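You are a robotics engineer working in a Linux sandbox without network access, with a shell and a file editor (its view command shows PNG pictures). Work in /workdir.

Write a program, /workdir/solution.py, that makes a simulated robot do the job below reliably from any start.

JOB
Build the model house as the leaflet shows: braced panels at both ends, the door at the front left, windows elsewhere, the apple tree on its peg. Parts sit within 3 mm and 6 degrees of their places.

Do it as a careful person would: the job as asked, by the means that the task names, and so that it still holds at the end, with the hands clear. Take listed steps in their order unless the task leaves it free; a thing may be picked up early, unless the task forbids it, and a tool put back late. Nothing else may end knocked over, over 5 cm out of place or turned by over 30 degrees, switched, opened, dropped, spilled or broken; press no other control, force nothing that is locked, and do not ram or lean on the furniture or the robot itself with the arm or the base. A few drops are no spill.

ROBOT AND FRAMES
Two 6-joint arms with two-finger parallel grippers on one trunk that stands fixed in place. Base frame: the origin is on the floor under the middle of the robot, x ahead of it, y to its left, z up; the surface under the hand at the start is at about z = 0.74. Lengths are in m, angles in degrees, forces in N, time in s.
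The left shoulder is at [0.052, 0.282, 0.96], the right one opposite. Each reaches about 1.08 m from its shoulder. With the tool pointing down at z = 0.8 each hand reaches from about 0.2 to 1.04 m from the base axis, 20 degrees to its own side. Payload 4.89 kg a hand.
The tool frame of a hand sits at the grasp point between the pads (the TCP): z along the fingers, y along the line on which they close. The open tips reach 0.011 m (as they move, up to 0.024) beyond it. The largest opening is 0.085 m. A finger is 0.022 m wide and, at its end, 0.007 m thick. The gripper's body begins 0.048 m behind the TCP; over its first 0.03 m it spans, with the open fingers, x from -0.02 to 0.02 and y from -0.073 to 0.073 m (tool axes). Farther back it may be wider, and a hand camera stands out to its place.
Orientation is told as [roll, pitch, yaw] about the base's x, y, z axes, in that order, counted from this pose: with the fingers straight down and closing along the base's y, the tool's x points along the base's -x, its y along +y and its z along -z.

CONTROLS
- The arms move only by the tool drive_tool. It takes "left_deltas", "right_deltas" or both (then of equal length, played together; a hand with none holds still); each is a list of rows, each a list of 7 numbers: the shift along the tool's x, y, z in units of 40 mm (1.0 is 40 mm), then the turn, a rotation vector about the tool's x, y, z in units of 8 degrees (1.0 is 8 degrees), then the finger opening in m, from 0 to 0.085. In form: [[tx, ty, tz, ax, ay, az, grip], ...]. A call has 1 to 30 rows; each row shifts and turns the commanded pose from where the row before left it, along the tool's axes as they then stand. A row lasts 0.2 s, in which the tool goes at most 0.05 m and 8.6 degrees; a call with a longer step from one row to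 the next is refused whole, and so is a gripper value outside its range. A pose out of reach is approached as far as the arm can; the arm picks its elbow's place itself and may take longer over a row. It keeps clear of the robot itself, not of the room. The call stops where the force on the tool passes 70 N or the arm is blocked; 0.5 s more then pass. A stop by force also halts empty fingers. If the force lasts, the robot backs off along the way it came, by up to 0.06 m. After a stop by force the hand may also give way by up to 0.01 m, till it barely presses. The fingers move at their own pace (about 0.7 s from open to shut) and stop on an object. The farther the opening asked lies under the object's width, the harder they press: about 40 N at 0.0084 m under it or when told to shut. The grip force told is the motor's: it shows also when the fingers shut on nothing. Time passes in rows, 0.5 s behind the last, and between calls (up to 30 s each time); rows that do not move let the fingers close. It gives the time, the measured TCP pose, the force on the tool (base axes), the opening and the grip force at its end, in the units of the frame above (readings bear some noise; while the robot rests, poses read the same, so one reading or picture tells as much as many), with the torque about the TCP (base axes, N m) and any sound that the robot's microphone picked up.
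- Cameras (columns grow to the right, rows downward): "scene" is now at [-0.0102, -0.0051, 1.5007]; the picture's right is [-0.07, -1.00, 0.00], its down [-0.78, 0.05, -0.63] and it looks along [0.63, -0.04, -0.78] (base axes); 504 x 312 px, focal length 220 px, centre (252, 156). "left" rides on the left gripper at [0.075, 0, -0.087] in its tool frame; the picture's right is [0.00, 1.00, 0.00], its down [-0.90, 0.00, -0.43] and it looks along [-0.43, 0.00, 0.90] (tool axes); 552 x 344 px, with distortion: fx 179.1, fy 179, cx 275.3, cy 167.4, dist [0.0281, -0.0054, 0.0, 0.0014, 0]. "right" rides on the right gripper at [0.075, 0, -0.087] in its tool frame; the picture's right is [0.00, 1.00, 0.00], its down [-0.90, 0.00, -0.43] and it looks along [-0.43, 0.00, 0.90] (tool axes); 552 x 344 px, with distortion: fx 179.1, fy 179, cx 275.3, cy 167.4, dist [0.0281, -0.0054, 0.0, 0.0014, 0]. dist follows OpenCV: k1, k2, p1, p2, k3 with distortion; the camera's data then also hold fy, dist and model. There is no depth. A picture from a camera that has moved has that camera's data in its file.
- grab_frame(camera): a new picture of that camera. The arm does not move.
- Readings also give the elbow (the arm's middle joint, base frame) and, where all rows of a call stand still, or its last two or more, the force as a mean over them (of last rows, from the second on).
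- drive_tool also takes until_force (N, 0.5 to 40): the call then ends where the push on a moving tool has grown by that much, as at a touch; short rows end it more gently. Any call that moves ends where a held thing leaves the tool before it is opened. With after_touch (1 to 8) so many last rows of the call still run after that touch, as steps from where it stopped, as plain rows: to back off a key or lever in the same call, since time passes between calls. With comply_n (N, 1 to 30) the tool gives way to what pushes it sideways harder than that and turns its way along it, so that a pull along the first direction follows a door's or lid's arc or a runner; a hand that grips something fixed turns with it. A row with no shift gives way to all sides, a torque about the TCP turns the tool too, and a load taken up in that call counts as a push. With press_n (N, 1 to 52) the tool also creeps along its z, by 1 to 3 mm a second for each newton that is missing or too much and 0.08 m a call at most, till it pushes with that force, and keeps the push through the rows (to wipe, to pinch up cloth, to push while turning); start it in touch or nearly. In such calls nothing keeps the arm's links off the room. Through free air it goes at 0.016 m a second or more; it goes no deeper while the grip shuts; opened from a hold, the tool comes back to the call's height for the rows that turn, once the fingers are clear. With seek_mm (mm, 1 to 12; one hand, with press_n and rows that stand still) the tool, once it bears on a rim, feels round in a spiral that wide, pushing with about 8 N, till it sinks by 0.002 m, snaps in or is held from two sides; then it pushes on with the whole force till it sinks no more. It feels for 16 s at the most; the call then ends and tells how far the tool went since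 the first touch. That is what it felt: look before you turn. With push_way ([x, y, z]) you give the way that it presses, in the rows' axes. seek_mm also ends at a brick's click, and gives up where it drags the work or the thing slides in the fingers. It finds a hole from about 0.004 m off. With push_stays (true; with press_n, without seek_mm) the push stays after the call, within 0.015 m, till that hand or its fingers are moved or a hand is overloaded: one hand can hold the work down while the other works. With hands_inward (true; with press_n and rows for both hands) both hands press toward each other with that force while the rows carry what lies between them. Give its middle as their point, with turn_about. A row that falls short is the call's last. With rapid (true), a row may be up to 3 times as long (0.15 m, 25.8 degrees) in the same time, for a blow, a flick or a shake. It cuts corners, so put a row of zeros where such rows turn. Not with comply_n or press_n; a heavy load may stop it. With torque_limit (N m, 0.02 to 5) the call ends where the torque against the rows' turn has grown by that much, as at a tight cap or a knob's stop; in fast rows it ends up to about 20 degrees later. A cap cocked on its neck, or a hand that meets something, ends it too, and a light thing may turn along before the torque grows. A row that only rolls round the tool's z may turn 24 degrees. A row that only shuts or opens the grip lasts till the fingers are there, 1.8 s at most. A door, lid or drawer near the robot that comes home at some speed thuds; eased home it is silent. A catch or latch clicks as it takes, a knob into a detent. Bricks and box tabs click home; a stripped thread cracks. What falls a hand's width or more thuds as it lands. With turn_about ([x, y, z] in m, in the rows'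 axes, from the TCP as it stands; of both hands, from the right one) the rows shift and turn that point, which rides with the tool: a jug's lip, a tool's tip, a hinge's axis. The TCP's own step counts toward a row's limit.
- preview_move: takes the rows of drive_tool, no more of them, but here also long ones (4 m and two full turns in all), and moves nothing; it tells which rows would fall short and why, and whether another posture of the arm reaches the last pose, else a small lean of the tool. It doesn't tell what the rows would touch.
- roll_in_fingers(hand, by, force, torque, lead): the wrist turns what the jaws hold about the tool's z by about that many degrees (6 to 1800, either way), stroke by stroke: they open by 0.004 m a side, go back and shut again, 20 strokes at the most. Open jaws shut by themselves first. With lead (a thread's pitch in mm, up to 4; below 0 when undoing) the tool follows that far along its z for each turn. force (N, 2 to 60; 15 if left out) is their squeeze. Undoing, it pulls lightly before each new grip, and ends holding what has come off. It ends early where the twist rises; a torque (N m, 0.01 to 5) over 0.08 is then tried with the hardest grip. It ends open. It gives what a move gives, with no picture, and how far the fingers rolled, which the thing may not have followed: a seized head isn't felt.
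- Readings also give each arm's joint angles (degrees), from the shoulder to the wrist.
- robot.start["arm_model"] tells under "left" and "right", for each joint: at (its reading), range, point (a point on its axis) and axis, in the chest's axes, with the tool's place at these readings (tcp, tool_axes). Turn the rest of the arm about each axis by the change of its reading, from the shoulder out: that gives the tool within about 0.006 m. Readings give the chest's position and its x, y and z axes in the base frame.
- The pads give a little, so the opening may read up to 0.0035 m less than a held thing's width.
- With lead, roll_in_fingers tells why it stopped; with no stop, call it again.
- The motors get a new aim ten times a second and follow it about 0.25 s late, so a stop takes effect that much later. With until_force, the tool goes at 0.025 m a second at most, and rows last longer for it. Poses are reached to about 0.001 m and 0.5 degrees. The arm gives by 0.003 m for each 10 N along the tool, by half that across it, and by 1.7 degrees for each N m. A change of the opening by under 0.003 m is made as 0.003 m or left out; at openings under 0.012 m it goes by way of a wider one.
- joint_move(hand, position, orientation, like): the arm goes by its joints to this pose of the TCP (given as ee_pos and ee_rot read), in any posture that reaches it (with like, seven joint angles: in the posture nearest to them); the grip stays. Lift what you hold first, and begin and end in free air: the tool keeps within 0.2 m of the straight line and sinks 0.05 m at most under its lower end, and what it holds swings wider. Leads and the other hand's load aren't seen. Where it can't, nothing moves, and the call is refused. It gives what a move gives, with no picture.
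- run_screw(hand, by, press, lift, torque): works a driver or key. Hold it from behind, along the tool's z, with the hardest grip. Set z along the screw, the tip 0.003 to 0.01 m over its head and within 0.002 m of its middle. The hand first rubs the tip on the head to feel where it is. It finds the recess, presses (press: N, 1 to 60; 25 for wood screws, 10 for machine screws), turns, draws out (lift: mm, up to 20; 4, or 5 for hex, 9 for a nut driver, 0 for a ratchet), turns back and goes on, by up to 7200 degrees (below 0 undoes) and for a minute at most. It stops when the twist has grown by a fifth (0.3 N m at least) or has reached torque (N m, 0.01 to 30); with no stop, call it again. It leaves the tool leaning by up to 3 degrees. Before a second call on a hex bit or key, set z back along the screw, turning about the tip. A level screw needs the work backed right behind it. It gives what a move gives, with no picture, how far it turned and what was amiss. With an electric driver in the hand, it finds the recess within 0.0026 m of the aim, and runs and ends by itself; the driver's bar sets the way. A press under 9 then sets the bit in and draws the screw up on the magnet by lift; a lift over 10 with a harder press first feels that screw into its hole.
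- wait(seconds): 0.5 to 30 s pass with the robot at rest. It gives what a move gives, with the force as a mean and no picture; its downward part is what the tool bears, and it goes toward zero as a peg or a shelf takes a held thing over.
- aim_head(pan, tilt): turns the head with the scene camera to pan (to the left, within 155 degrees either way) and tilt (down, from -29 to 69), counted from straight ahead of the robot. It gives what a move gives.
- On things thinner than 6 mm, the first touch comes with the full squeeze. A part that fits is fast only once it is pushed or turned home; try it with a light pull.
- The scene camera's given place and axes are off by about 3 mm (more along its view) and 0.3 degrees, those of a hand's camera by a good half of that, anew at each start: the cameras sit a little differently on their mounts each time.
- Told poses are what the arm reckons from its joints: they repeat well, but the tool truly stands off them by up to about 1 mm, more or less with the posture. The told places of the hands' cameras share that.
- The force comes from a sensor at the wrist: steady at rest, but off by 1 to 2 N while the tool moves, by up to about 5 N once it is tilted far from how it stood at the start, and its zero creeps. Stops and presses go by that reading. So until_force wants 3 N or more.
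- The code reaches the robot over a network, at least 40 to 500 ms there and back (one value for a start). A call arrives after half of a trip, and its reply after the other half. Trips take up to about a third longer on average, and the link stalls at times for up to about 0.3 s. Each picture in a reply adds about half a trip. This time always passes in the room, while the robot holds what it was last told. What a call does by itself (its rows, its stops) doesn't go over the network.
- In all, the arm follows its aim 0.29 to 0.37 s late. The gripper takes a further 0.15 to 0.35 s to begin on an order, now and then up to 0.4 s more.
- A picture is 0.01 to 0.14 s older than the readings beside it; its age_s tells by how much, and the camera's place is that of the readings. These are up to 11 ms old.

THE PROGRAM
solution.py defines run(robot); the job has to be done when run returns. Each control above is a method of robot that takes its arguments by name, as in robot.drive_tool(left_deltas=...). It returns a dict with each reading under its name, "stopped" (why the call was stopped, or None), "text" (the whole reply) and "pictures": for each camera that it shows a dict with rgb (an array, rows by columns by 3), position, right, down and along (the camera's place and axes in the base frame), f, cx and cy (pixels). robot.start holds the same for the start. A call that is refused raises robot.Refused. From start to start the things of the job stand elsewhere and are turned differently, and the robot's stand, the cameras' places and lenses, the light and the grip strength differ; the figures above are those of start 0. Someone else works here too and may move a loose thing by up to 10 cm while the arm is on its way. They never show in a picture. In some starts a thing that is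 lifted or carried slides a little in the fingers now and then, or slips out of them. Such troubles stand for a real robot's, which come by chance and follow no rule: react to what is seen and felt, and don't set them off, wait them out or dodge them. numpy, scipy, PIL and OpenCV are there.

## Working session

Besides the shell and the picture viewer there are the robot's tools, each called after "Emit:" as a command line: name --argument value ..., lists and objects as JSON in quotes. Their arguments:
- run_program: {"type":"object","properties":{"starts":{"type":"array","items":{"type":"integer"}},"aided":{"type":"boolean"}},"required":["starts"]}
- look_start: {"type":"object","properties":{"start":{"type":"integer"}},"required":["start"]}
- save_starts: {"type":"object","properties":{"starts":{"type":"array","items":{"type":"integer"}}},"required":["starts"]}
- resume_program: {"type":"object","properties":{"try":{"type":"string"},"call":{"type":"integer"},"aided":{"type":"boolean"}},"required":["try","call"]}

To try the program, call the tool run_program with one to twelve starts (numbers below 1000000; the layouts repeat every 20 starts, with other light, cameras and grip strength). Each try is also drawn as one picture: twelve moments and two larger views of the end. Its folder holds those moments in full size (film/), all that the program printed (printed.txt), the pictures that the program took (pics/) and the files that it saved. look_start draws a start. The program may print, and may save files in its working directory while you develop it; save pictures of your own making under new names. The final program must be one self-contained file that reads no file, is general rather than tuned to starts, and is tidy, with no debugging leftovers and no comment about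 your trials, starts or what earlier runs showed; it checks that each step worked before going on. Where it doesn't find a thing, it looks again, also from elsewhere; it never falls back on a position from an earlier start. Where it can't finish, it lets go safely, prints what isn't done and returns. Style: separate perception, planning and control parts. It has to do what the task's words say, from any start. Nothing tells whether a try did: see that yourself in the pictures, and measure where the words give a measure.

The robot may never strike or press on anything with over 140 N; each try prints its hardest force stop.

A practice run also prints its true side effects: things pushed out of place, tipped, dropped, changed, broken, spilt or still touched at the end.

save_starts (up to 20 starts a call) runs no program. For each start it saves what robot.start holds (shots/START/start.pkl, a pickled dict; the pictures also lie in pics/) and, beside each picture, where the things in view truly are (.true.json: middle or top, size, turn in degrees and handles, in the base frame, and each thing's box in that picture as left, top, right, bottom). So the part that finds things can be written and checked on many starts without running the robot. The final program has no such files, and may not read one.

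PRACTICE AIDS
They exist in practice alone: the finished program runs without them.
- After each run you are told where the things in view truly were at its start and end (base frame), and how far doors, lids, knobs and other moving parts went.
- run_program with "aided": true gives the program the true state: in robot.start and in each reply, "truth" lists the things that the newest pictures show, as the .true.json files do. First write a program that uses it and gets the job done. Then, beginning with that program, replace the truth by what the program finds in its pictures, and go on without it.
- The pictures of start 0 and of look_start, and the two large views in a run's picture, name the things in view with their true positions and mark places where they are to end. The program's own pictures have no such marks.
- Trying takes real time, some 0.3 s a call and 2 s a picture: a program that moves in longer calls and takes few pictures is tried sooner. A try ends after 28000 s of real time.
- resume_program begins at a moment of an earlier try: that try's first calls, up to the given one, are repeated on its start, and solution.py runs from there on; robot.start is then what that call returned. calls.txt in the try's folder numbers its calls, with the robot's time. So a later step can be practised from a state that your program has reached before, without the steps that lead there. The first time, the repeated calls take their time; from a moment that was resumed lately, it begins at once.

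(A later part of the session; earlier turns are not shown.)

```bash
cd /workdir; cat src/a_geometry.py src/b_kit.py
```

```text
"""Builds the model house of the leaflet with a two-armed robot.

The file has five parts: geometry, the kit (shapes and places of the parts),
perception, planning, and control with the job itself.
Lengths are in metres and angles in degrees; shapes are drawn in millimetres.
"""
import collections
import contextlib
import copy
import functools
import itertools

import cv2
import numpy as np
from scipy.optimize import linear_sum_assignment
from scipy.spatial import ConvexHull
from scipy.spatial.distance import cdist
from scipy.spatial.transform import Rotation

# =============================================================================
# Geometry
# =============================================================================

MM = 0.001
UP = np.array([0.0, 0.0, 1.0])


def unit(v):
    return v / np.maximum(np.linalg.norm(v, axis=-1, keepdims=True), 1e-12)


def wrap(angle, period=360.0):
    return (angle + period / 2) % period - period / 2


def frame(rotation=np.eye(3), position=(0, 0, 0)):
    pose = np.eye(4)
    pose[:3, :3] = rotation
    pose[:3, 3] = position
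    return pose


def turn(axis, angle):
    """Rotation matrix of so many degrees about a unit axis."""
    return cv2.Rodrigues(np.radians(angle) * np.asarray(axis, float))[0]


def turns(vectors):
    """Rotation matrices of many rotation vectors."""
    return Rotation.from_rotvec(vectors, degrees=True).as_matrix()


def frames(rotations, positions):
    poses = np.tile(np.eye(4), (len(rotations), 1, 1))
    poses[:, :3, :3], poses[:, :3, 3] = rotations, positions
    return poses


def upright(x=0.0, y=0.0, z=0.0, yaw=0.0):
    return frame(turn(UP, yaw), (x, y, z))


def inverse(pose):
    return frame(pose[:3, :3].T, -pose[:3, :3].T @ pose[:3, 3])


def carry(pose, points):
    """Points moved by a pose, or by each of many poses."""
    points = np.asarray(points)
    shift = pose[..., :3, 3] if points.ndim == 1 else pose[..., None, :3, 3]
    return points @ np.swapaxes(pose[..., :3, :3], -1, -2) + shift


def shifted(pose, offset):
    return frame(pose[:3, :3], pose[:3, 3] + offset)


def raised(pose, height):
    return shifted(pose, UP * height)


def nudged(pose, step, pivot):
    """The pose shifted by step[:3] and turned by the rotation vector step[3:] about a point."""
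    rotation = turn(step[3:], 1.0)
    return frame(rotation @ pose[:3, :3], pivot + rotation @ (pose[:3, 3] - pivot) + step[:3])


def turn_vector(rotation):
    return np.degrees(Rotation.from_matrix(rotation).as_rotvec())


def turn_between(a, b):
    """Angle from one pose's orientation to another's."""
    cosine = (np.sum(a[:3, :3] * b[:3, :3]) - 1) / 2
    return np.degrees(np.arccos(np.clip(cosine, -1, 1)))


def swing(a, b):
    """The shortest rotation that brings direction a onto direction b."""
    axis = np.cross(a, b)
    if np.linalg.norm(axis) < 1e-9:
        axis = np.cross(a, np.eye(3)[np.argmin(np.abs(a))])
    return turn(unit(axis), np.degrees(np.arccos(np.clip(a @ b, -1, 1))))


def blend(a, b, share):
    rotation = turn(turn_vector(b[:3, :3] @ a[:3, :3].T), share)
    return frame(rotation @ a[:3, :3], a[:3, 3] + share * (b[:3, 3] - a[:3, 3]))


def yaw_of(pose):
    return np.degrees(np.arctan2(pose[1, 0] - pose[0, 1], pose[0, 0] + pose[1, 1]))


def tilt_of(pose):
    return np.degrees(np.arccos(np.clip(pose[2, 2], -1, 1)))


class Solid:
    """A convex body of one material: the hull of some points, given in millimetres."""

    def __init__(self, points, material):
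        points = np.asarray(points, float) * MM
        hull = ConvexHull(points)
        planes = []
        for plane in hull.equations:
            if not any(np.abs(plane - other).max() < 1e-6 for other in planes):
                planes.append(plane)
        planes = np.array(planes)
        self.points = points[hull.vertices]
        self.normals, self.offsets = planes[:, :3], -planes[:, 3]
        self.material = material
        self.touch = np.abs(self.points @ self.normals.T - self.offsets) < 1e-7

    def gap(self, points):
        """Distance of points from the body, never overrated; negative inside."""
        return (points @ self.normals.T - self.offsets).max(-1)

    def hit(self, origin, rays, shrink=0.0):
        """Where rays from one origin enter the body, in ray lengths; inf where they miss."""
        room = (self.offsets - shrink - self.normals @ origin).astype(rays.dtype)
        slope = np.tensordot(self.normals.astype(rays.dtype), rays, (1, -1))
        room = room.reshape((-1,) + (1,) * (slope.ndim - 1))
        with np.errstate(divide="ignore", invalid="ignore"):
            way = room / slope
        enter = np.where(slope < 0, way, -np.inf).max(0)
        leave = np.where(slope >= 0, way, np.inf).min(0)
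        return np.where((enter < leave) & (enter > 0), enter, np.inf)

    def centroid(self):
        inner = self.points.mean(0)
        corners = self.points[ConvexHull(self.points).simplices] - inner
        return inner + np.average(corners.sum(1) / 4, axis=0, weights=np.abs(np.linalg.det(corners)))

    def edges(self):
        """Both ends and both face normals of each edge."""
        shared = self.touch.T.astype(int) @ self.touch
        for i, j in zip(*np.nonzero(np.triu(shared, 1) >= 2)):
            ends = self.points[self.touch[:, i] & self.touch[:, j]]
            yield ends[0], ends[-1], self.normals[i], self.normals[j]

    def skin(self, spacing):
        """Points spread over the faces, with their normals and the area each stands for."""
        points, normals, areas = [], [], []
        for normal, on_face in zip(self.normals, self.touch.T):
            corners = self.points[on_face]
            u = unit(min(corners[1:] - corners[0], key=np.linalg.norm))
            axes = np.array([u, np.cross(normal, u)])
            flat = (corners - corners[0]) @ axes.T
            low, high = flat.min(0), flat.max(0)
            counts = np.maximum(1, np.round((high - low) / spacing)).astype(int)
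            lines = [a + (np.arange(n) + 0.5) / n * (b - a) for a, b, n in zip(low, high, counts)]
            grid = corners[0] + np.array(list(itertools.product(*lines))) @ axes
            grid = grid[self.gap(grid) < 1e-7]
            grid = grid if len(grid) else corners.mean(0, keepdims=True)
            points.append(grid)
            normals.append(np.tile(normal, (len(grid), 1)))
            areas.append(np.full(len(grid), ConvexHull(flat).volume / len(grid)))
        return np.vstack(points), np.vstack(normals), np.concatenate(areas)


def box(x, y, z, material):
    """A box; each extent is a (low, high) pair, or a size that is centred on zero."""
    spans = [s if np.ndim(s) else (-s / 2, s / 2) for s in (x, y, z)]
    return Solid(list(itertools.product(*spans)), material)


def around(middle, size):
    return middle - size / 2, middle + size / 2


def prism(x, outline, material):
    """An outline in y and z, drawn out along x."""
    return Solid([(u, v, w) for u in x for v, w in outline], material)


def lathe(profile, material, at=(0, 0), sides=14):
    """A turned body around a vertical axis, from (radius, height) pairs."""
    angles = np.arange(sides) * 2 * np.pi / sides
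    return Solid([(at[0] + r * np.cos(a), at[1] + r * np.sin(a), z)
                  for r, z in profile for a in angles], material)


def ball(middle, radius, material, height=None, rings=6, sides=12):
    """A sphere, or a flattened one if half its height is given."""
    angles = (np.arange(rings) + 0.5) * np.pi / rings
    profile = [(radius * np.sin(a), middle[2] + (height or radius) * np.cos(a)) for a in angles]
    return lathe(profile, material, middle[:2], sides)


def slotted(size, z, columns, rows, slot, material):
    """The boxes that make up a plate with a grid of rectangular holes."""
    def between(length, middles, width):
        cuts = [-length / 2] + [end for m in middles for end in around(m, width)] + [length / 2]
        return list(zip(cuts[::2], cuts[1::2]))

    boxes = [box(size[0], y, z, material) for y in between(size[1], rows, slot[1])]
    return boxes + [box(x, around(y, slot[1]), z, material)
                    for y in rows for x in between(size[0], columns, slot[0])]


class Shape:
    """A rigid thing made of convex solids; paints are regions that recolour its surface."""

    def __init__(self, solids, paints=(), spacing=0.004):
        self.solids, self.paints, self.spacing = list(solids), list(paints), spacing
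        self.corners = np.vstack([s.points for s in self.solids])
        self.low, self.high = self.corners.min(0), self.corners.max(0)
        self.middle = (self.low + self.high) / 2
        self.radius = np.linalg.norm(self.corners - self.middle, axis=1).max()

    def gap(self, points):
        return np.min([s.gap(points) for s in self.solids], axis=0)

    def painted(self, points, materials):
        for paint in self.paints:
            materials = np.where(paint.gap(points) < 0, paint.material, materials)
        return materials

    def hit(self, origin, rays, shrink=0.0):
        """Way to the first hit of each ray, and the material there."""
        ways = np.array([s.hit(origin, rays, shrink) for s in self.solids])
        way = ways.min(0)
        materials = np.array([s.material for s in self.solids])[ways.argmin(0)]
        points = origin + rays * np.where(np.isfinite(way), way, 0)[..., None]
        return way, self.painted(points, materials)

    def outline(self):
        """Points on the outer edges: places, directions and the normals of both faces."""
        rows = []
        for solid in self.solids:
            for a, b, one, two in solid.edges():
                length = np.linalg.norm(b - a)
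                count = max(1, round(length / (0.5 * self.spacing)), min(4, int(length / MM)))
                shares = (np.arange(count) + 0.5) / count
                rows += [(a + s * (b - a), (b - a) / length, one, two) for s in shares]
        points, along, one, two = np.array(rows).transpose(1, 0, 2)
        cosine = np.sum(one * two, 1, keepdims=True)
        probes = (one + two, unit(two - cosine * one) - 0.2 * one, unit(one - cosine * two) - 0.2 * two)
        free = np.all([self.gap(points + 0.2 * MM * p) > 0 for p in probes], axis=0)
        return points[free], along[free], one[free], two[free]

    def skin(self):
        """Points on the open faces, in shuffled order: places, normals, areas and materials."""
        skins = [s.skin(self.spacing) for s in self.solids]
        points, normals, areas = (np.concatenate(column) for column in zip(*skins))
        materials = np.concatenate([np.full(len(k[0]), s.material) for s, k in zip(self.solids, skins)])
        free = np.all([self.gap(points + d * MM * normals) > 0 for d in (0.2, 3, 8, 17, 26)], axis=0)
        order = np.random.default_rng(0).permutation(np.flatnonzero(free))
        return points[order], normals[order], areas[order], self.painted(points, materials)[order]

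    def cloud(self):
        """Points on all corners, edges and faces, for collision tests."""
        points = np.vstack([self.corners, self.outline[0], self.skin[0]])
        return points[np.unique(np.rint(points / (0.75 * self.spacing)), axis=0, return_index=True)[1]]

    def balance(self):
        """The centre of mass."""
        volumes = [ConvexHull(s.points).volume for s in self.solids]
        return np.average([s.centroid() for s in self.solids], axis=0, weights=volumes)

    def rests(self):
        """The poses in which it can lie on the plane z = 0, the upright one first."""
        hull = Solid(self.corners / MM, None)
        poses = [np.eye(4)]
        for normal, offset in zip(hull.normals, hull.offsets):
            below = self.balance + normal * (offset - normal @ self.balance)
            if normal[2] > -0.999 and hull.gap(below) < 1e-6:
                poses.append(frame(swing(normal, -UP), UP * offset))
        return np.array(poses)


class Relief:
    """A map of the highest surface above each point of the table, to the millimetre."""

    ORIGIN, SIZE = np.array([0.0, -1.0]), np.array([1400, 2000])

    def __init__(self, things, level):
        self.heights = np.full(self.SIZE, level, np.float32)
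        for thing in things:
            for solid in thing.shape.solids:
                self.add(solid, thing.pose)

    def add(self, solid, pose):
        cells = (carry(pose, solid.points)[:, :2] - self.ORIGIN) / MM
        low = np.clip(cells.min(0), 0, self.SIZE).astype(int)
        high = np.clip(cells.max(0) + 2, 0, self.SIZE).astype(int)
        x, y = (np.float32(o + MM * np.arange(a, b)) for o, a, b in zip(self.ORIGIN, low, high))
        top, bottom = np.inf, -np.inf
        for normal, offset in zip(solid.normals @ pose[:3, :3].T, solid.offsets):
            nx, ny, nz, room = np.float32([*normal, offset + normal @ pose[:3, 3]])
            level = (room - nx * x[:, None] - ny * y) / (nz if abs(nz) > 1e-4 else np.copysign(1e-4, nz))
            top, bottom = (top, np.maximum(bottom, level)) if np.signbit(nz) else (np.minimum(top, level), bottom)
        window = self.heights[low[0]:high[0], low[1]:high[1]]
        np.maximum(window, np.where(top >= bottom, top, 0), out=window)

    def widened(self, margin):
        """The same map with everything on it broader by a margin."""
        size = 2 * round(margin / MM) + 1
        wider = copy.copy(self)
        wider.heights = cv2.dilate(self.heights, np.ones((size, size), np.uint8))
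        return wider

    def level(self, points):
        cells = np.clip(np.rint((points[..., :2] - self.ORIGIN) / MM).astype(int), 0, self.SIZE - 1)
        return self.heights[cells[..., 0], cells[..., 1]]

    def clearance(self, points):
        """How far a set of points, or each of many sets, could sink before it touches."""
        return (points[..., 2] - self.level(points)).min(-1)


# =============================================================================
# The kit and the robot's hand
# =============================================================================

TABLE_Z = 0.74
(TABLE, TIMBER, PLASTER, WOOD, THATCH, GREEN, STONE, SLATE, BRICK, BLUE, PURPLE,
 BLACK, PAPER, UNKNOWN) = range(14)

COLUMNS, ROWS = (-76, 0, 76), (-38, 38)
RACK_COLUMNS, RACK_ROWS, RACK_FLOOR = (-45, 45), (-50, 0, 50), 6
TREE_PEG = (128, -52)


def base_shape():
    peg = lathe([(3.4, 17), (3.4, 27.5), (1.9, 30)], WOOD, TREE_PEG)
    plinth = slotted((192, 116), (17, 30), COLUMNS, ROWS, (23, 23), STONE)
    return Shape([box((-115, 150), 160, (0, 17), SLATE), peg] + plinth)


def rack_shape():
    top = slotted((180, 131.6), (RACK_FLOOR, 15.5), RACK_COLUMNS, RACK_ROWS, (64.6, 15), WOOD)
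    return Shape([box(180, 131.6, (0, RACK_FLOOR), WOOD)] + top)


def leaflet_shape():
    board = prism((-210, 210), [(-95, 0), (-91, 0), (59, 261), (56, 263)], PAPER)
    prop = prism((-125, 125), [(83, 0), (86, 0), (-3, 150), (-6, 150)], PAPER)
    return Shape([board, prop, box(420, 190, (0, 3), PAPER)], spacing=0.015)


def post_shape():
    sides = (-10.9, -3.25), (3.25, 10.9)
    ribs = [box(x, y, (12, 78), TIMBER) for x in sides for y in sides]
    pin = lathe([(3.6, 78), (3.6, 82), (2, 85)], WOOD)
    return Shape([box(21.8, 21.8, (0, 12), TIMBER), box(12, 12, (12, 78), TIMBER), pin] + ribs)


def panel_shape(pattern):
    tongues = [box(x, 4.4, (0, 65.3), WOOD) for x in ((-30.4, -26.2), (26.2, 30.4))]
    beams = [box(52, 14, z, TIMBER) for z in ((0.2, 4.5), (61, 65.1))]
    return Shape([box(52.4, 10.6, (0, 65.3), PLASTER)] + tongues, beams + pattern)


def braced_shape():
    corners = [(-24.5, 4), (-19.5, 4), (24.5, 62), (19.5, 62)]
    return panel_shape([Solid([(s * x, y, z) for x, z in corners for y in (-7, 7)], TIMBER) for s in (-1, 1)])


def window_shape():
    studs = [box(around(x, 4), 14, (4, 21), TIMBER) for x in (-12, 12)]
    return panel_shape(studs + [box(52, 14, (21, 25), TIMBER), box(48, 14, (25, 53), GREEN),
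                                box(22, 14, (25, 53), SLATE)])


def door_shape():
    return panel_shape([box(39, 14, (0.2, 55.5), TIMBER), box(30, 14, (0.2, 51), BLUE)])


def loft_shape():
    rims = []
    for side in (-76, 76):
        rims += [box(around(side + x, 4.6), 110, (7.5, 12.6), TIMBER) for x in (-10, 10)]
        rims += [box(around(side, 15.4), around(y, 5), (7.5, 12.6), TIMBER) for y in (-52.5, 52.5)]
    return Shape([box(180, 110, (0, 7.5), TIMBER), box(59.4, 15.8, (7.5, 24.8), WOOD)] + rims)


def gable_shape():
    studs = [box(16, around(y, 3.6), (0.2, 57 - abs(y)), TIMBER) for y in (-32, -16, 0, 16, 32)]
    outline = [(-49, 0), (49, 0), (49, 11.6), (0, 60.6), (-49, 11.6)]
    return Shape([prism((-6.3, 6.3), outline, PLASTER)], studs + [box(16, 92, (10, 13.6), TIMBER)])


def roof_shape():
    slopes = [prism((-102.5, 102.5), [(s * 74.3, 0), (s * 67.5, 0), (0, 67.5), (0, 74.3)], THATCH) for s in (-1, 1)]
    pegs = [box(around(x, 6.6), 6.6, (84.5, 94), WOOD) for x in (-78, 78)]
    pegs += [lathe([(2.9, 84.5), (2.9, 91.5)], WOOD, (x, 0)) for x in (-32.2, 32.2)]
    return Shape(slopes + [box(205, 17.8, (65, 84.5), THATCH)] + pegs)


def ridge_shape():
    flowers = [ball((x, 0, 20.6), 4.4, PURPLE) for x in (-47, -18, -6, 6, 18, 47)]
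    return Shape([box(109.6, 16.2, (0, 12), GREEN)] + flowers, spacing=0.003)


def chimney_shape():
    pot = lathe([(5, 34.3), (5, 41.3)], BRICK)
    return Shape([box(22, 22, (0, 31), BRICK), box(24.5, 24.5, (31, 34.3), STONE), pot], spacing=0.003)


def tree_shape():
    stem = [lathe([(14.2, 0), (14.2, 3)], TIMBER, sides=18), lathe([(7.9, 3), (7.9, 35)], TIMBER)]
    return Shape(stem + [ball((0, 0, 49.5), 21, GREEN, 17.5, 9, 18), ball((0, 0, 56.5), 18.8, GREEN, 16, 9, 18)])


class Kind:
    """A sort of thing. It looks the same in so many turns about its upright axis (folds).

    Each jaw is a way to pinch it: the closing direction, the width, and points to aim at.
    """

    def __init__(self, name, shape, folds, jaws=()):
        self.name, self.shape, self.folds = name, shape, folds
        self.jaws = [(unit(np.array(way, float)), width * MM, np.array(aims, float) * MM)
                     for way, width, aims in jaws]


X, Y, Z = np.eye(3)
POST_AIMS = [(0, 0, z) for z in (52, 64, 38, 22)]
PANEL_JAWS = [(Y, 12, [(0, 0, 47), (0, 0, 18), (-14, 0, 32), (14, 0, 32)]),
              (X, 61, [(0, 0, z) for z in (48, 32, 16)]),
              (Z, 65.6, [(x, 0, 32.7) for x in (-12, 0, 12)])]

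BASE = Kind("base", base_shape(), 1)
RACK = Kind("rack", rack_shape(), 2)
LEAFLET = Kind("leaflet", leaflet_shape(), 1)
POST = Kind("post", post_shape(), 4, [(X, 22, POST_AIMS), (Y, 22, POST_AIMS)])
BRACED = Kind("braced panel", braced_shape(), 2, PANEL_JAWS)
WINDOW = Kind("window panel", window_shape(), 2, PANEL_JAWS)
DOOR = Kind("door panel", door_shape(), 2, PANEL_JAWS)
LOFT = Kind("loft floor", loft_shape(), 2, [
    (Y, 16, [(0, 0, 20)]), (X, 59.6, [(0, 0, 20)]),
    (Z, 7.7, [(x, y, 3.8) for x in (-45, 0, 45) for y in (-42, 42)])])
GABLE = Kind("gable", gable_shape(), 2, [
    (X, 14, [(0, 0, 36), (0, -18, 24), (0, 18, 24), (0, 0, 14)]), (Z, 60.6, [(0, 0, 30.3)]),
    (Y + Z, 77.5, [(0, -21.6, 27.4)]), (Z - Y, 77.5, [(0, 21.6, 27.4)])])
ROOF = Kind("roof", roof_shape(), 2, [(Y, 18, [(x, 0, 78) for x in (0, -15, 15)])] + [
    (s * Y + Z, 5, [(0, s * 58, 12.9), (-88, s * 45, 25.9), (88, s * 45, 25.9)]) for s in (-1, 1)])
RIDGE = Kind("ridge strip", ridge_shape(), 2, [
    (Y, 16, [(x, 0, 8.6) for x in (0, -32, 32, -44, 44)]), (Z, 25, [(x, 0, 12.5) for x in (0, -12, 12)])])
CHIMNEY = Kind("chimney", chimney_shape(), 4, [(X, 24.5, [(0, 0, 27)]), (Y, 24.5, [(0, 0, 27)]),
                                               (Z, 41.3, [(0, 0, 20.6)])])
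TREE = Kind("apple tree", tree_shape(), 12, [(turn(Z, a) @ X, 41.2, [(0, 0, 50)]) for a in range(0, 180, 30)])


class Seat:
    """A part's place in the base's frame, the seats that hold it, and how deep it slides into them."""

    def __init__(self, kind, x, y, z, entry, on=(), yaw=0):
        self.kind, self.entry, self.on = kind, entry * MM, list(on)
        self.pose = upright(x * MM, y * MM, z * MM, yaw)


def leaflet_steps():
    """All seats in the leaflet's order. The front is the side of the tree's peg, toward -y."""
    left, middle, right = COLUMNS
    front, back = ROWS
    posts = {(x, y): Seat(POST, x, y, 18, 12) for y in (back, front) for x in COLUMNS}
    walls = [Seat(BRACED, x, 0, 30, 66, [posts[x, front], posts[x, back]], yaw=90) for x in (left, right)]
    for kind, x, y in ((WINDOW, left, back), (WINDOW, right, back), (WINDOW, right, front), (DOOR, left, front)):
        walls.append(Seat(kind, x / 2, y, 30, 66, [posts[x, y], posts[middle, y]]))
    loft = Seat(LOFT, 0, 0, 96, 7, posts.values())
    gables = [Seat(GABLE, x, 0, 104, 5, [loft]) for x in (left, right)]
    roof = Seat(ROOF, 0, 0, 103, 22, gables)
    top = [Seat(RIDGE, 0, 0, 187.5, 7, [roof])] + [Seat(CHIMNEY, x, 0, 187.5, 9.5, [roof]) for x in (-78, 78)]
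    return [*posts.values(), *walls, loft, *gables, roof, *top, Seat(TREE, *TREE_PEG, 18, 12)]


SEATS = leaflet_steps()
SLOTS = [upright(x * MM, y * MM, RACK_FLOOR * MM) for x in RACK_COLUMNS for y in RACK_ROWS]


def finger_tip(opening):
    """How far the pads reach beyond the tool's point, in millimetres."""
    return min(24.0, 11.0 + np.sqrt(57.15 ** 2 - (opening / MM / 2 - 5.2) ** 2) - 43.3)


@functools.cache
def hand_shape(opening):
    """The gripper up to the wrist, in the tool's frame."""
    half, tip = opening / MM / 2, finger_tip(opening)
    knuckle = 62 + 11 * opening / 0.085
    solids = [box(40, 75, (-80, -48), BLACK), lathe([(40, -78), (40, -200)], BLACK)]
    for s in (-1, 1):
        pad = [(half, tip), (half + 7, tip), (half + 8, tip - 38), (half, tip - 38)]
        link = [(half + 7, tip - 18), (half + 29, tip - 46), (half + 7, tip - 48)]
        inner = [(half + 2, tip - 38), (half + 16, tip - 46), (22, -85), (8, -78)]
        outer = [(half + 29, tip - 40), (half + 18, tip - 46), (knuckle, -78), (30, -100)]
        solids += [prism((-w, w), [(s * y, z) for y, z in outline], BLACK)
                   for w, outline in ((11, pad), (9, link), (20, inner), (12, outer))]
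    return Shape(solids, spacing=0.006)


CAMERA_AT = np.array([0.075, 0.0, -0.087])
CAMERA_HOUSING = Shape([box((35, 97), 36, (-122, -74), BLACK)], spacing=0.006)
```

```bash
cd /workdir; cat src/b2_colours.py src/c_perception.py
```

```text
# Tones of each material: share, mean and spread of brightness and two hues (see colour_features).
COLOURS = {
    TABLE: [(0.09, (-0.22, -0.02, 0.01), (0.13, 0.02, 0.02)),
            (0.50, (0.00, 0.00, 0.00), (0.09, 0.02, 0.02)),
            (0.41, (0.05, 0.00, 0.00), (0.09, 0.02, 0.02))],
    TIMBER: [(0.36, (-1.71, 0.67, -1.03), (0.26, 0.05, 0.21)),
             (0.33, (-1.16, 0.59, -0.75), (0.22, 0.03, 0.12)),
             (0.32, (-0.92, 0.52, -0.52), (0.21, 0.04, 0.09))],
    PLASTER: [(0.08, (-0.46, 0.30, -0.40), (0.30, 0.03, 0.06)),
              (0.32, (-0.18, 0.23, -0.30), (0.20, 0.03, 0.03)),
              (0.59, (0.26, 0.23, -0.27), (0.14, 0.03, 0.03))],
    WOOD: [(0.43, (-0.51, 0.39, -0.59), (0.17, 0.03, 0.08)),
           (0.57, (-0.14, 0.36, -0.47), (0.20, 0.03, 0.04))],
    THATCH: [(0.34, (-0.62, 0.35, -0.86), (0.14, 0.03, 0.11)),
             (0.66, (-0.30, 0.33, -0.66), (0.14, 0.03, 0.06))],
    GREEN: [(0.22, (-1.30, -0.58, -0.97), (0.23, 0.19, 0.21)),
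            (0.54, (-0.84, -0.30, -0.90), (0.18, 0.11, 0.32)),
            (0.24, (-0.50, -0.26, -0.97), (0.14, 0.03, 0.08))],
    STONE: [(0.14, (-0.70, 0.22, -0.19), (0.36, 0.03, 0.04)),
            (0.86, (0.06, 0.21, -0.16), (0.14, 0.03, 0.03))],
    SLATE: [(0.20, (-1.68, -0.22, 0.03), (0.28, 0.12, 0.05)),
            (0.80, (-0.87, 0.04, -0.05), (0.21, 0.04, 0.03))],
    BRICK: [(0.59, (-1.12, 0.84, -0.72), (0.19, 0.04, 0.14)),
            (0.41, (-0.84, 0.69, -0.44), (0.27, 0.09, 0.11))],
    BLUE: [(0.32, (-0.89, -0.13, 0.25), (0.31, 0.16, 0.09)),
           (0.68, (-1.00, -0.83, 0.41), (0.16, 0.20, 0.03))],
    PURPLE: [(1.00, (-0.58, 0.51, 0.71), (0.23, 0.13, 0.16))],
    BLACK: [(0.46, (-2.30, 0.02, -0.07), (0.37, 0.17, 0.14)),
            (0.54, (-1.71, 0.12, -0.08), (0.29, 0.06, 0.06))],
    PAPER: [(0.12, (-0.66, 0.29, -0.43), (0.23, 0.09, 0.21)),
            (0.25, (-0.25, 0.19, -0.18), (0.17, 0.03, 0.04)),
            (0.63, (0.28, 0.18, -0.15), (0.14, 0.03, 0.03))],
}


# =============================================================================
# Perception
# =============================================================================

GAMMA = 1.9
DOUBT = 2.5
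COLOUR_GRID = ((-3.0, 0.1, 40), (-1.1, 0.03, 100), (-2.1, 0.03, 110))


class Thing:
    """A shape at a pose in the base frame."""

    def __init__(self, shape, pose, kind=None):
        self.shape, self.pose, self.kind = shape, pose, kind

    def middle(self):
        return carry(self.pose, self.shape.middle)


class View:
    """One picture with its camera, and what the known things should look like in it."""

    _rays = {}

    def __init__(self, picture, mount, own):
        self.rgb = np.asarray(picture["rgb"], np.float32)
        self.light = (self.rgb / 255) ** np.float32(GAMMA)
        self.size = np.array(self.rgb.shape[1::-1])
        self.focal = np.array([picture["f"], picture.get("fy", picture["f"])], float)
        self.centre = np.array([picture["cx"], picture["cy"]], float)
        self.lens = np.array(picture.get("dist", np.zeros(5)), float)
        axes = np.array([picture[key] for key in ("right", "down", "along")], float).T
        self.told = frame(Rotation.from_matrix(axes).as_matrix(), picture["position"])
        self.pose = self.told @ mount
        self.own = own
        self.likeness = colour_likeness(self.rgb)
        self.best = self.likeness.max(-1)
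        self.lenient = (self.likeness + cv2.dilate(self.likeness, np.ones((3, 3), np.uint8))) / 2
        self.depth = self.label = self._bar = None

    def pixels(self, points):
        """Pixels of points that are given in the camera's frame."""
        depth = np.maximum(points[..., 2], 0.002)
        x, y = np.clip(points[..., 0] / depth, -2, 2), np.clip(points[..., 1] / depth, -2, 2)
        k1, k2, p1, p2, k3 = self.lens
        r = x * x + y * y
        gain = 1 + r * (k1 + r * (k2 + r * k3))
        bent = (x * gain + 2 * p1 * x * y + p2 * (r + 2 * x * x), y * gain + 2 * p2 * x * y + p1 * (r + 2 * y * y))
        return np.stack(bent, -1) * self.focal + self.centre

    def project(self, points):
        return self.pixels(carry(inverse(self.pose), points))

    def rays(self):
        """The ray of every pixel in the camera's frame, of unit depth."""
        key = (*self.size, *self.focal, *self.centre, *self.lens)
        if key not in View._rays:
            grid = np.dstack(np.meshgrid(*map(np.arange, self.size))).astype(float)
            rays = np.dstack([(grid - self.centre) / self.focal, np.ones(grid.shape[:2])])
            for _ in range(8):
                rays[..., :2] += (grid - self.pixels(rays)) / self.focal
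            View._rays[key] = rays.astype(np.float32)
        return View._rays[key]

    def inside(self, pixels, margin=0):
        return np.all((pixels >= margin) & (pixels <= self.size - 1 - margin), axis=-1)

    def cells(self, pixels):
        """Row and column of the nearest pixels, for indexing."""
        index = np.clip(np.rint(pixels).astype(int), 0, self.size - 1)
        return index[..., 1], index[..., 0]

    def sample(self, pixels):
        return cv2.remap(self.light, pixels.astype(np.float32), None, cv2.INTER_CUBIC,
                         borderMode=cv2.BORDER_REPLICATE)

    def expect(self, things):
        """Draws the depth and material that the given things and the robot itself should show."""
        self.depth = np.full(self.rgb.shape[:2], 3, np.float32)
        self.label = np.full(self.rgb.shape[:2], UNKNOWN, np.uint8)
        for thing in list(things) + self.own:
            self.draw(thing)
        return self

    def draw(self, thing):
        self._bar = None
        placed = inverse(self.pose) @ thing.pose
        origin, back = inverse(placed)[:3, 3], placed[:3, :3].astype(np.float32)
        for solid in thing.shape.solids:
            corners = carry(placed, solid.points)
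            if corners[:, 2].max() < 0.01:
                continue
            pixels = self.pixels(corners)
            margin = 3 + 0.05 * np.ptp(pixels, axis=0).max()
            low = np.maximum(pixels.min(0) - margin, 0).astype(int)
            high = np.minimum(pixels.max(0) + margin + 1, self.size).astype(int)
            if np.any(high <= low):
                continue
            window = np.s_[low[1]:high[1], low[0]:high[0]]
            local = self.rays()[window] @ back
            way = solid.hit(origin, local)
            nearer = way < self.depth[window]
            self.depth[window][nearer] = way[nearer]
            self.label[window][nearer] = thing.shape.painted(
                origin + local[nearer] * way[nearer, None], solid.material)

    def bar(self):
        """The likeness that a material must beat at each pixel to count as something new there."""
        if self._bar is None:
            self._bar = self.best - DOUBT
            for shift in ((0, 0), (2, 0), (-2, 0), (0, 2), (0, -2)):
                label = np.roll(self.label, shift, (0, 1))
                known = np.take_along_axis(self.likeness, label[..., None], 2)[..., 0]
                self._bar = np.maximum(self._bar, np.where(label >= PAPER, self.best, known))
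        return self._bar


def colour_features(rgb):
    """Brightness and two hues of each pixel, relative to the table top in the same picture."""
    logs = np.log(cv2.GaussianBlur(rgb, (0, 0), 0.6) + 8)
    red, green, blue = np.moveaxis(logs, -1, 0)
    features = np.dstack([(red + green + blue) / 3, red - green, blue - green])
    table = ((blue - red > 0.12) & (blue - red < 0.8) & (blue - green < 0.3) & (green > 4.3))[::3, ::3]
    if table.sum() < 200:
        return features - np.float32([5.05, -0.17, 0.11])
    return features - np.median(features[::3, ::3][table], axis=0)


@functools.cache
def colour_table():
    """Log-likelihood of every material on a grid of colour features."""
    axes = [np.float32(low + step * np.arange(count)) for low, step, count in COLOUR_GRID]
    table = np.full([len(a) for a in axes] + [UNKNOWN + 1], -6, np.float32)
    for material, tones in COLOURS.items():
        density = np.exp(-6)
        for share, mean, spread in tones:
            far = sum(((a - m) / s) ** 2 for a, m, s in zip(np.ix_(*axes), mean, spread))
            density = density + 0.07 * share / np.prod(spread) * (1 + far / 6) ** -4.5
        table[..., material] = np.log(density)
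    return table


def colour_likeness(rgb):
    """Log-likelihood of every pixel's colour under every material."""
    low, step, count = np.float32(COLOUR_GRID).T
    cells = np.clip((colour_features(rgb) - low) / step + 0.5, 0, count - 1).astype(int)
    return colour_table()[cells[..., 0], cells[..., 1], cells[..., 2]]


def trace_edges(view, shape, placed, reach):
    """Finds the shape's visible edges in the picture, near where the pose (camera frame) puts them.

    Gives the edge points, their normals and found places in the picture, and their weights;
    a weight of zero marks an edge that should show but doesn't.
    """
    points, along, one, two = shape.outline
    eye = inverse(placed)[:3, 3]
    sight = unit(eye - points)
    facing_one, facing_two = np.sum(one * sight, 1), np.sum(two * sight, 1)
    front, back = np.maximum(facing_one, facing_two), np.minimum(facing_one, facing_two)
    sharp = np.sum(one * two, 1) < 0.5
    rise = (inverse(placed) @ inverse(view.pose))[:3, 2]
    shade = (one - two) @ rise
    rim = (front > 0) & (back <= 0)
    crease = sharp & (back > 0.2) & (np.abs(shade) > 0.6)
    in_camera = carry(placed, points)
    pixels = view.pixels(in_camera)
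    keep = (rim | crease) & view.inside(pixels, reach + 4) & (in_camera[:, 2] > 0.02)
    keep &= np.abs(np.sum(along * sight, 1)) < 0.95
    keep[keep] = shape.hit(eye, points[keep] - eye, 0.1 * MM)[0] > 0.995
    points, along, one, two, sight, pixels, rim, shade, depth = (
        a[keep] for a in (points, along, one, two, sight, pixels, rim, shade, in_camera[:, 2]))
    if not len(points):
        return points, pixels, pixels, np.zeros(0)

    across = unit(np.cross(along, sight))
    outward = np.where(rim, np.sum(across * (one + two), 1), -np.sum(across * (one - two), 1) * shade)
    across *= np.sign(outward)[:, None] * (depth / view.focal[0])[:, None]
    tangent = unit(view.pixels(carry(placed, points + MM * along)) - pixels)
    normal = tangent[:, ::-1] * (1, -1)
    normal *= np.sign(np.sum(normal * (view.pixels(carry(placed, points + across)) - pixels), 1))[:, None]

    materials, clear = [], np.ones(len(points), bool)
    for side in (-1.2, 1.2):
        way, own = shape.hit(eye, points + side * across - eye)
        cell = view.cells(pixels + side * normal)
        materials.append(np.where(way * depth < view.depth[cell] + MM, own, view.label[cell]))
        clear &= view.depth[view.cells(pixels + 2 * side * normal)] > depth - 0.006
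    inner, outer = materials
    alike = inner == outer
    clear &= (view.depth[view.cells(pixels)] > depth - 0.002) & ~(alike & rim)
    points, pixels, normal, tangent, inner, outer, alike = (
        a[clear] for a in (points, pixels, normal, tangent, inner, outer, alike))
    if not len(points):
        return points, pixels, pixels, np.zeros(0)

    steps = np.arange(-reach - 2, reach + 2.1, 0.5)
    line = pixels[:, None] + steps[:, None] * normal[:, None]
    colours = sum(view.sample(line + s * tangent[:, None]) for s in (-0.6, 0.6)) / 2
    slope = colours[:, 2:] - colours[:, :-2]
    strength = np.linalg.norm(slope, axis=2)[:, 2:-2]
    contrast = 116 * strength / (np.abs(colours.mean(2))[:, 3:-3] + 0.01) ** (1 - 1 / GAMMA)
    rows, columns = view.cells(line)
    likeness = view.likeness
    lead = likeness[rows, columns, inner[:, None]] - likeness[rows, columns, outer[:, None]]
    fits = np.clip((lead[:, :-6] - lead[:, 6:]) / 3, 0, 1)
    fits = np.where(alike[:, None], np.where(slope.sum(2)[:, 2:-2] < 0, 1, 0.6), fits)
    peak = (strength[:, 1:-1] >= strength[:, :-2]) & (strength[:, 1:-1] > strength[:, 2:])
    offsets = steps[4:-4]
    merit = peak * fits[:, 1:-1] * np.minimum(contrast[:, 1:-1], 40) * np.exp(-0.5 * (offsets / reach) ** 2)
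    best, index = merit.argmax(1), np.arange(len(points))
    before, top, after = (strength[index, best + k] for k in range(3))
    found = offsets[best] + 0.25 * (before - after) / np.minimum(before - 2 * top + after, -1e-6)
    weight = np.clip((merit[index, best] - 3) / 20, 0, 1) * np.where(alike, 0.4, 1)
    return points, normal, pixels + found[:, None] * normal, weight


def match_edges(shape, views, place, spread, reaches):
    """Finds the values with which place(values), the shape's pose in each camera, fits the edges.

    spread is how far each value is expected to lie from zero.
    """
    spread = np.asarray(spread, float)
    scaled = np.zeros(len(spread))
    for reach in reaches:
        traces = [trace_edges(v, shape, p, reach) for v, p in zip(views, place(scaled * spread))]
        weight = np.concatenate([t[3] for t in traces])

        def misses(values):
            return np.concatenate([np.sum(normal * (view.pixels(carry(placed, points)) - found), 1)
                                   for view, placed, (points, normal, found, _)
                                   in zip(views, place(values * spread), traces)])

        miss = misses(scaled)
        slopes = np.array([(misses(scaled + 0.01 * e) - miss) / 0.01 for e in np.eye(len(spread))]).T
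        step = np.zeros(len(spread))
        for scale in (0.6, 0.4, 0.3, 0.25, 0.25):
            trust = weight / (1 + ((miss + slopes @ step) / (scale * reach)) ** 2) ** 2 / 0.5 ** 2
            normal_matrix = slopes.T @ (trust[:, None] * slopes) + np.eye(len(spread))
            step = -np.linalg.solve(normal_matrix, slopes.T @ (trust * miss) + scaled)
        scaled += step
    return scaled * spread


def refine(shape, pose, views, spread, axes=np.eye(3), pivot=None, reaches=(3, 2, 1.5)):
    """The pose that fits the pictures' edges; spread bounds shift and turn along the given axes."""
    pivot = carry(pose, shape.middle) if pivot is None else pivot
    cameras = [inverse(view.pose) for view in views]
    free = np.flatnonzero(spread)

    def moved(values):
        step = np.zeros(6)
        step[free] = values
        return nudged(pose, np.concatenate([axes @ step[:3], axes @ step[3:]]), pivot)

    def place(values):
        placed = moved(values)
        return [camera @ placed for camera in cameras]

    return moved(match_edges(shape, views, place, np.asarray(spread)[free], reaches))


def edge_share(shape, pose, views):
    """The share of the shape's visible edges that the pictures show right where the pose puts them.

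    Edges of all directions have the same say, however short they are.
    """
    shown, expected = np.eye(2), 2 * np.eye(2)
    for view in views:
        placed = inverse(view.pose) @ pose
        points, normal, found, weight = trace_edges(view, shape, placed, 1.5)
        hits = (weight > 0) & (np.abs(np.sum(normal * (view.pixels(carry(placed, points)) - found), 1)) < 0.8)
        shown, expected = shown + normal[hits].T @ normal[hits], expected + normal.T @ normal
    return np.trace(np.linalg.solve(expected, shown)) / 2
```

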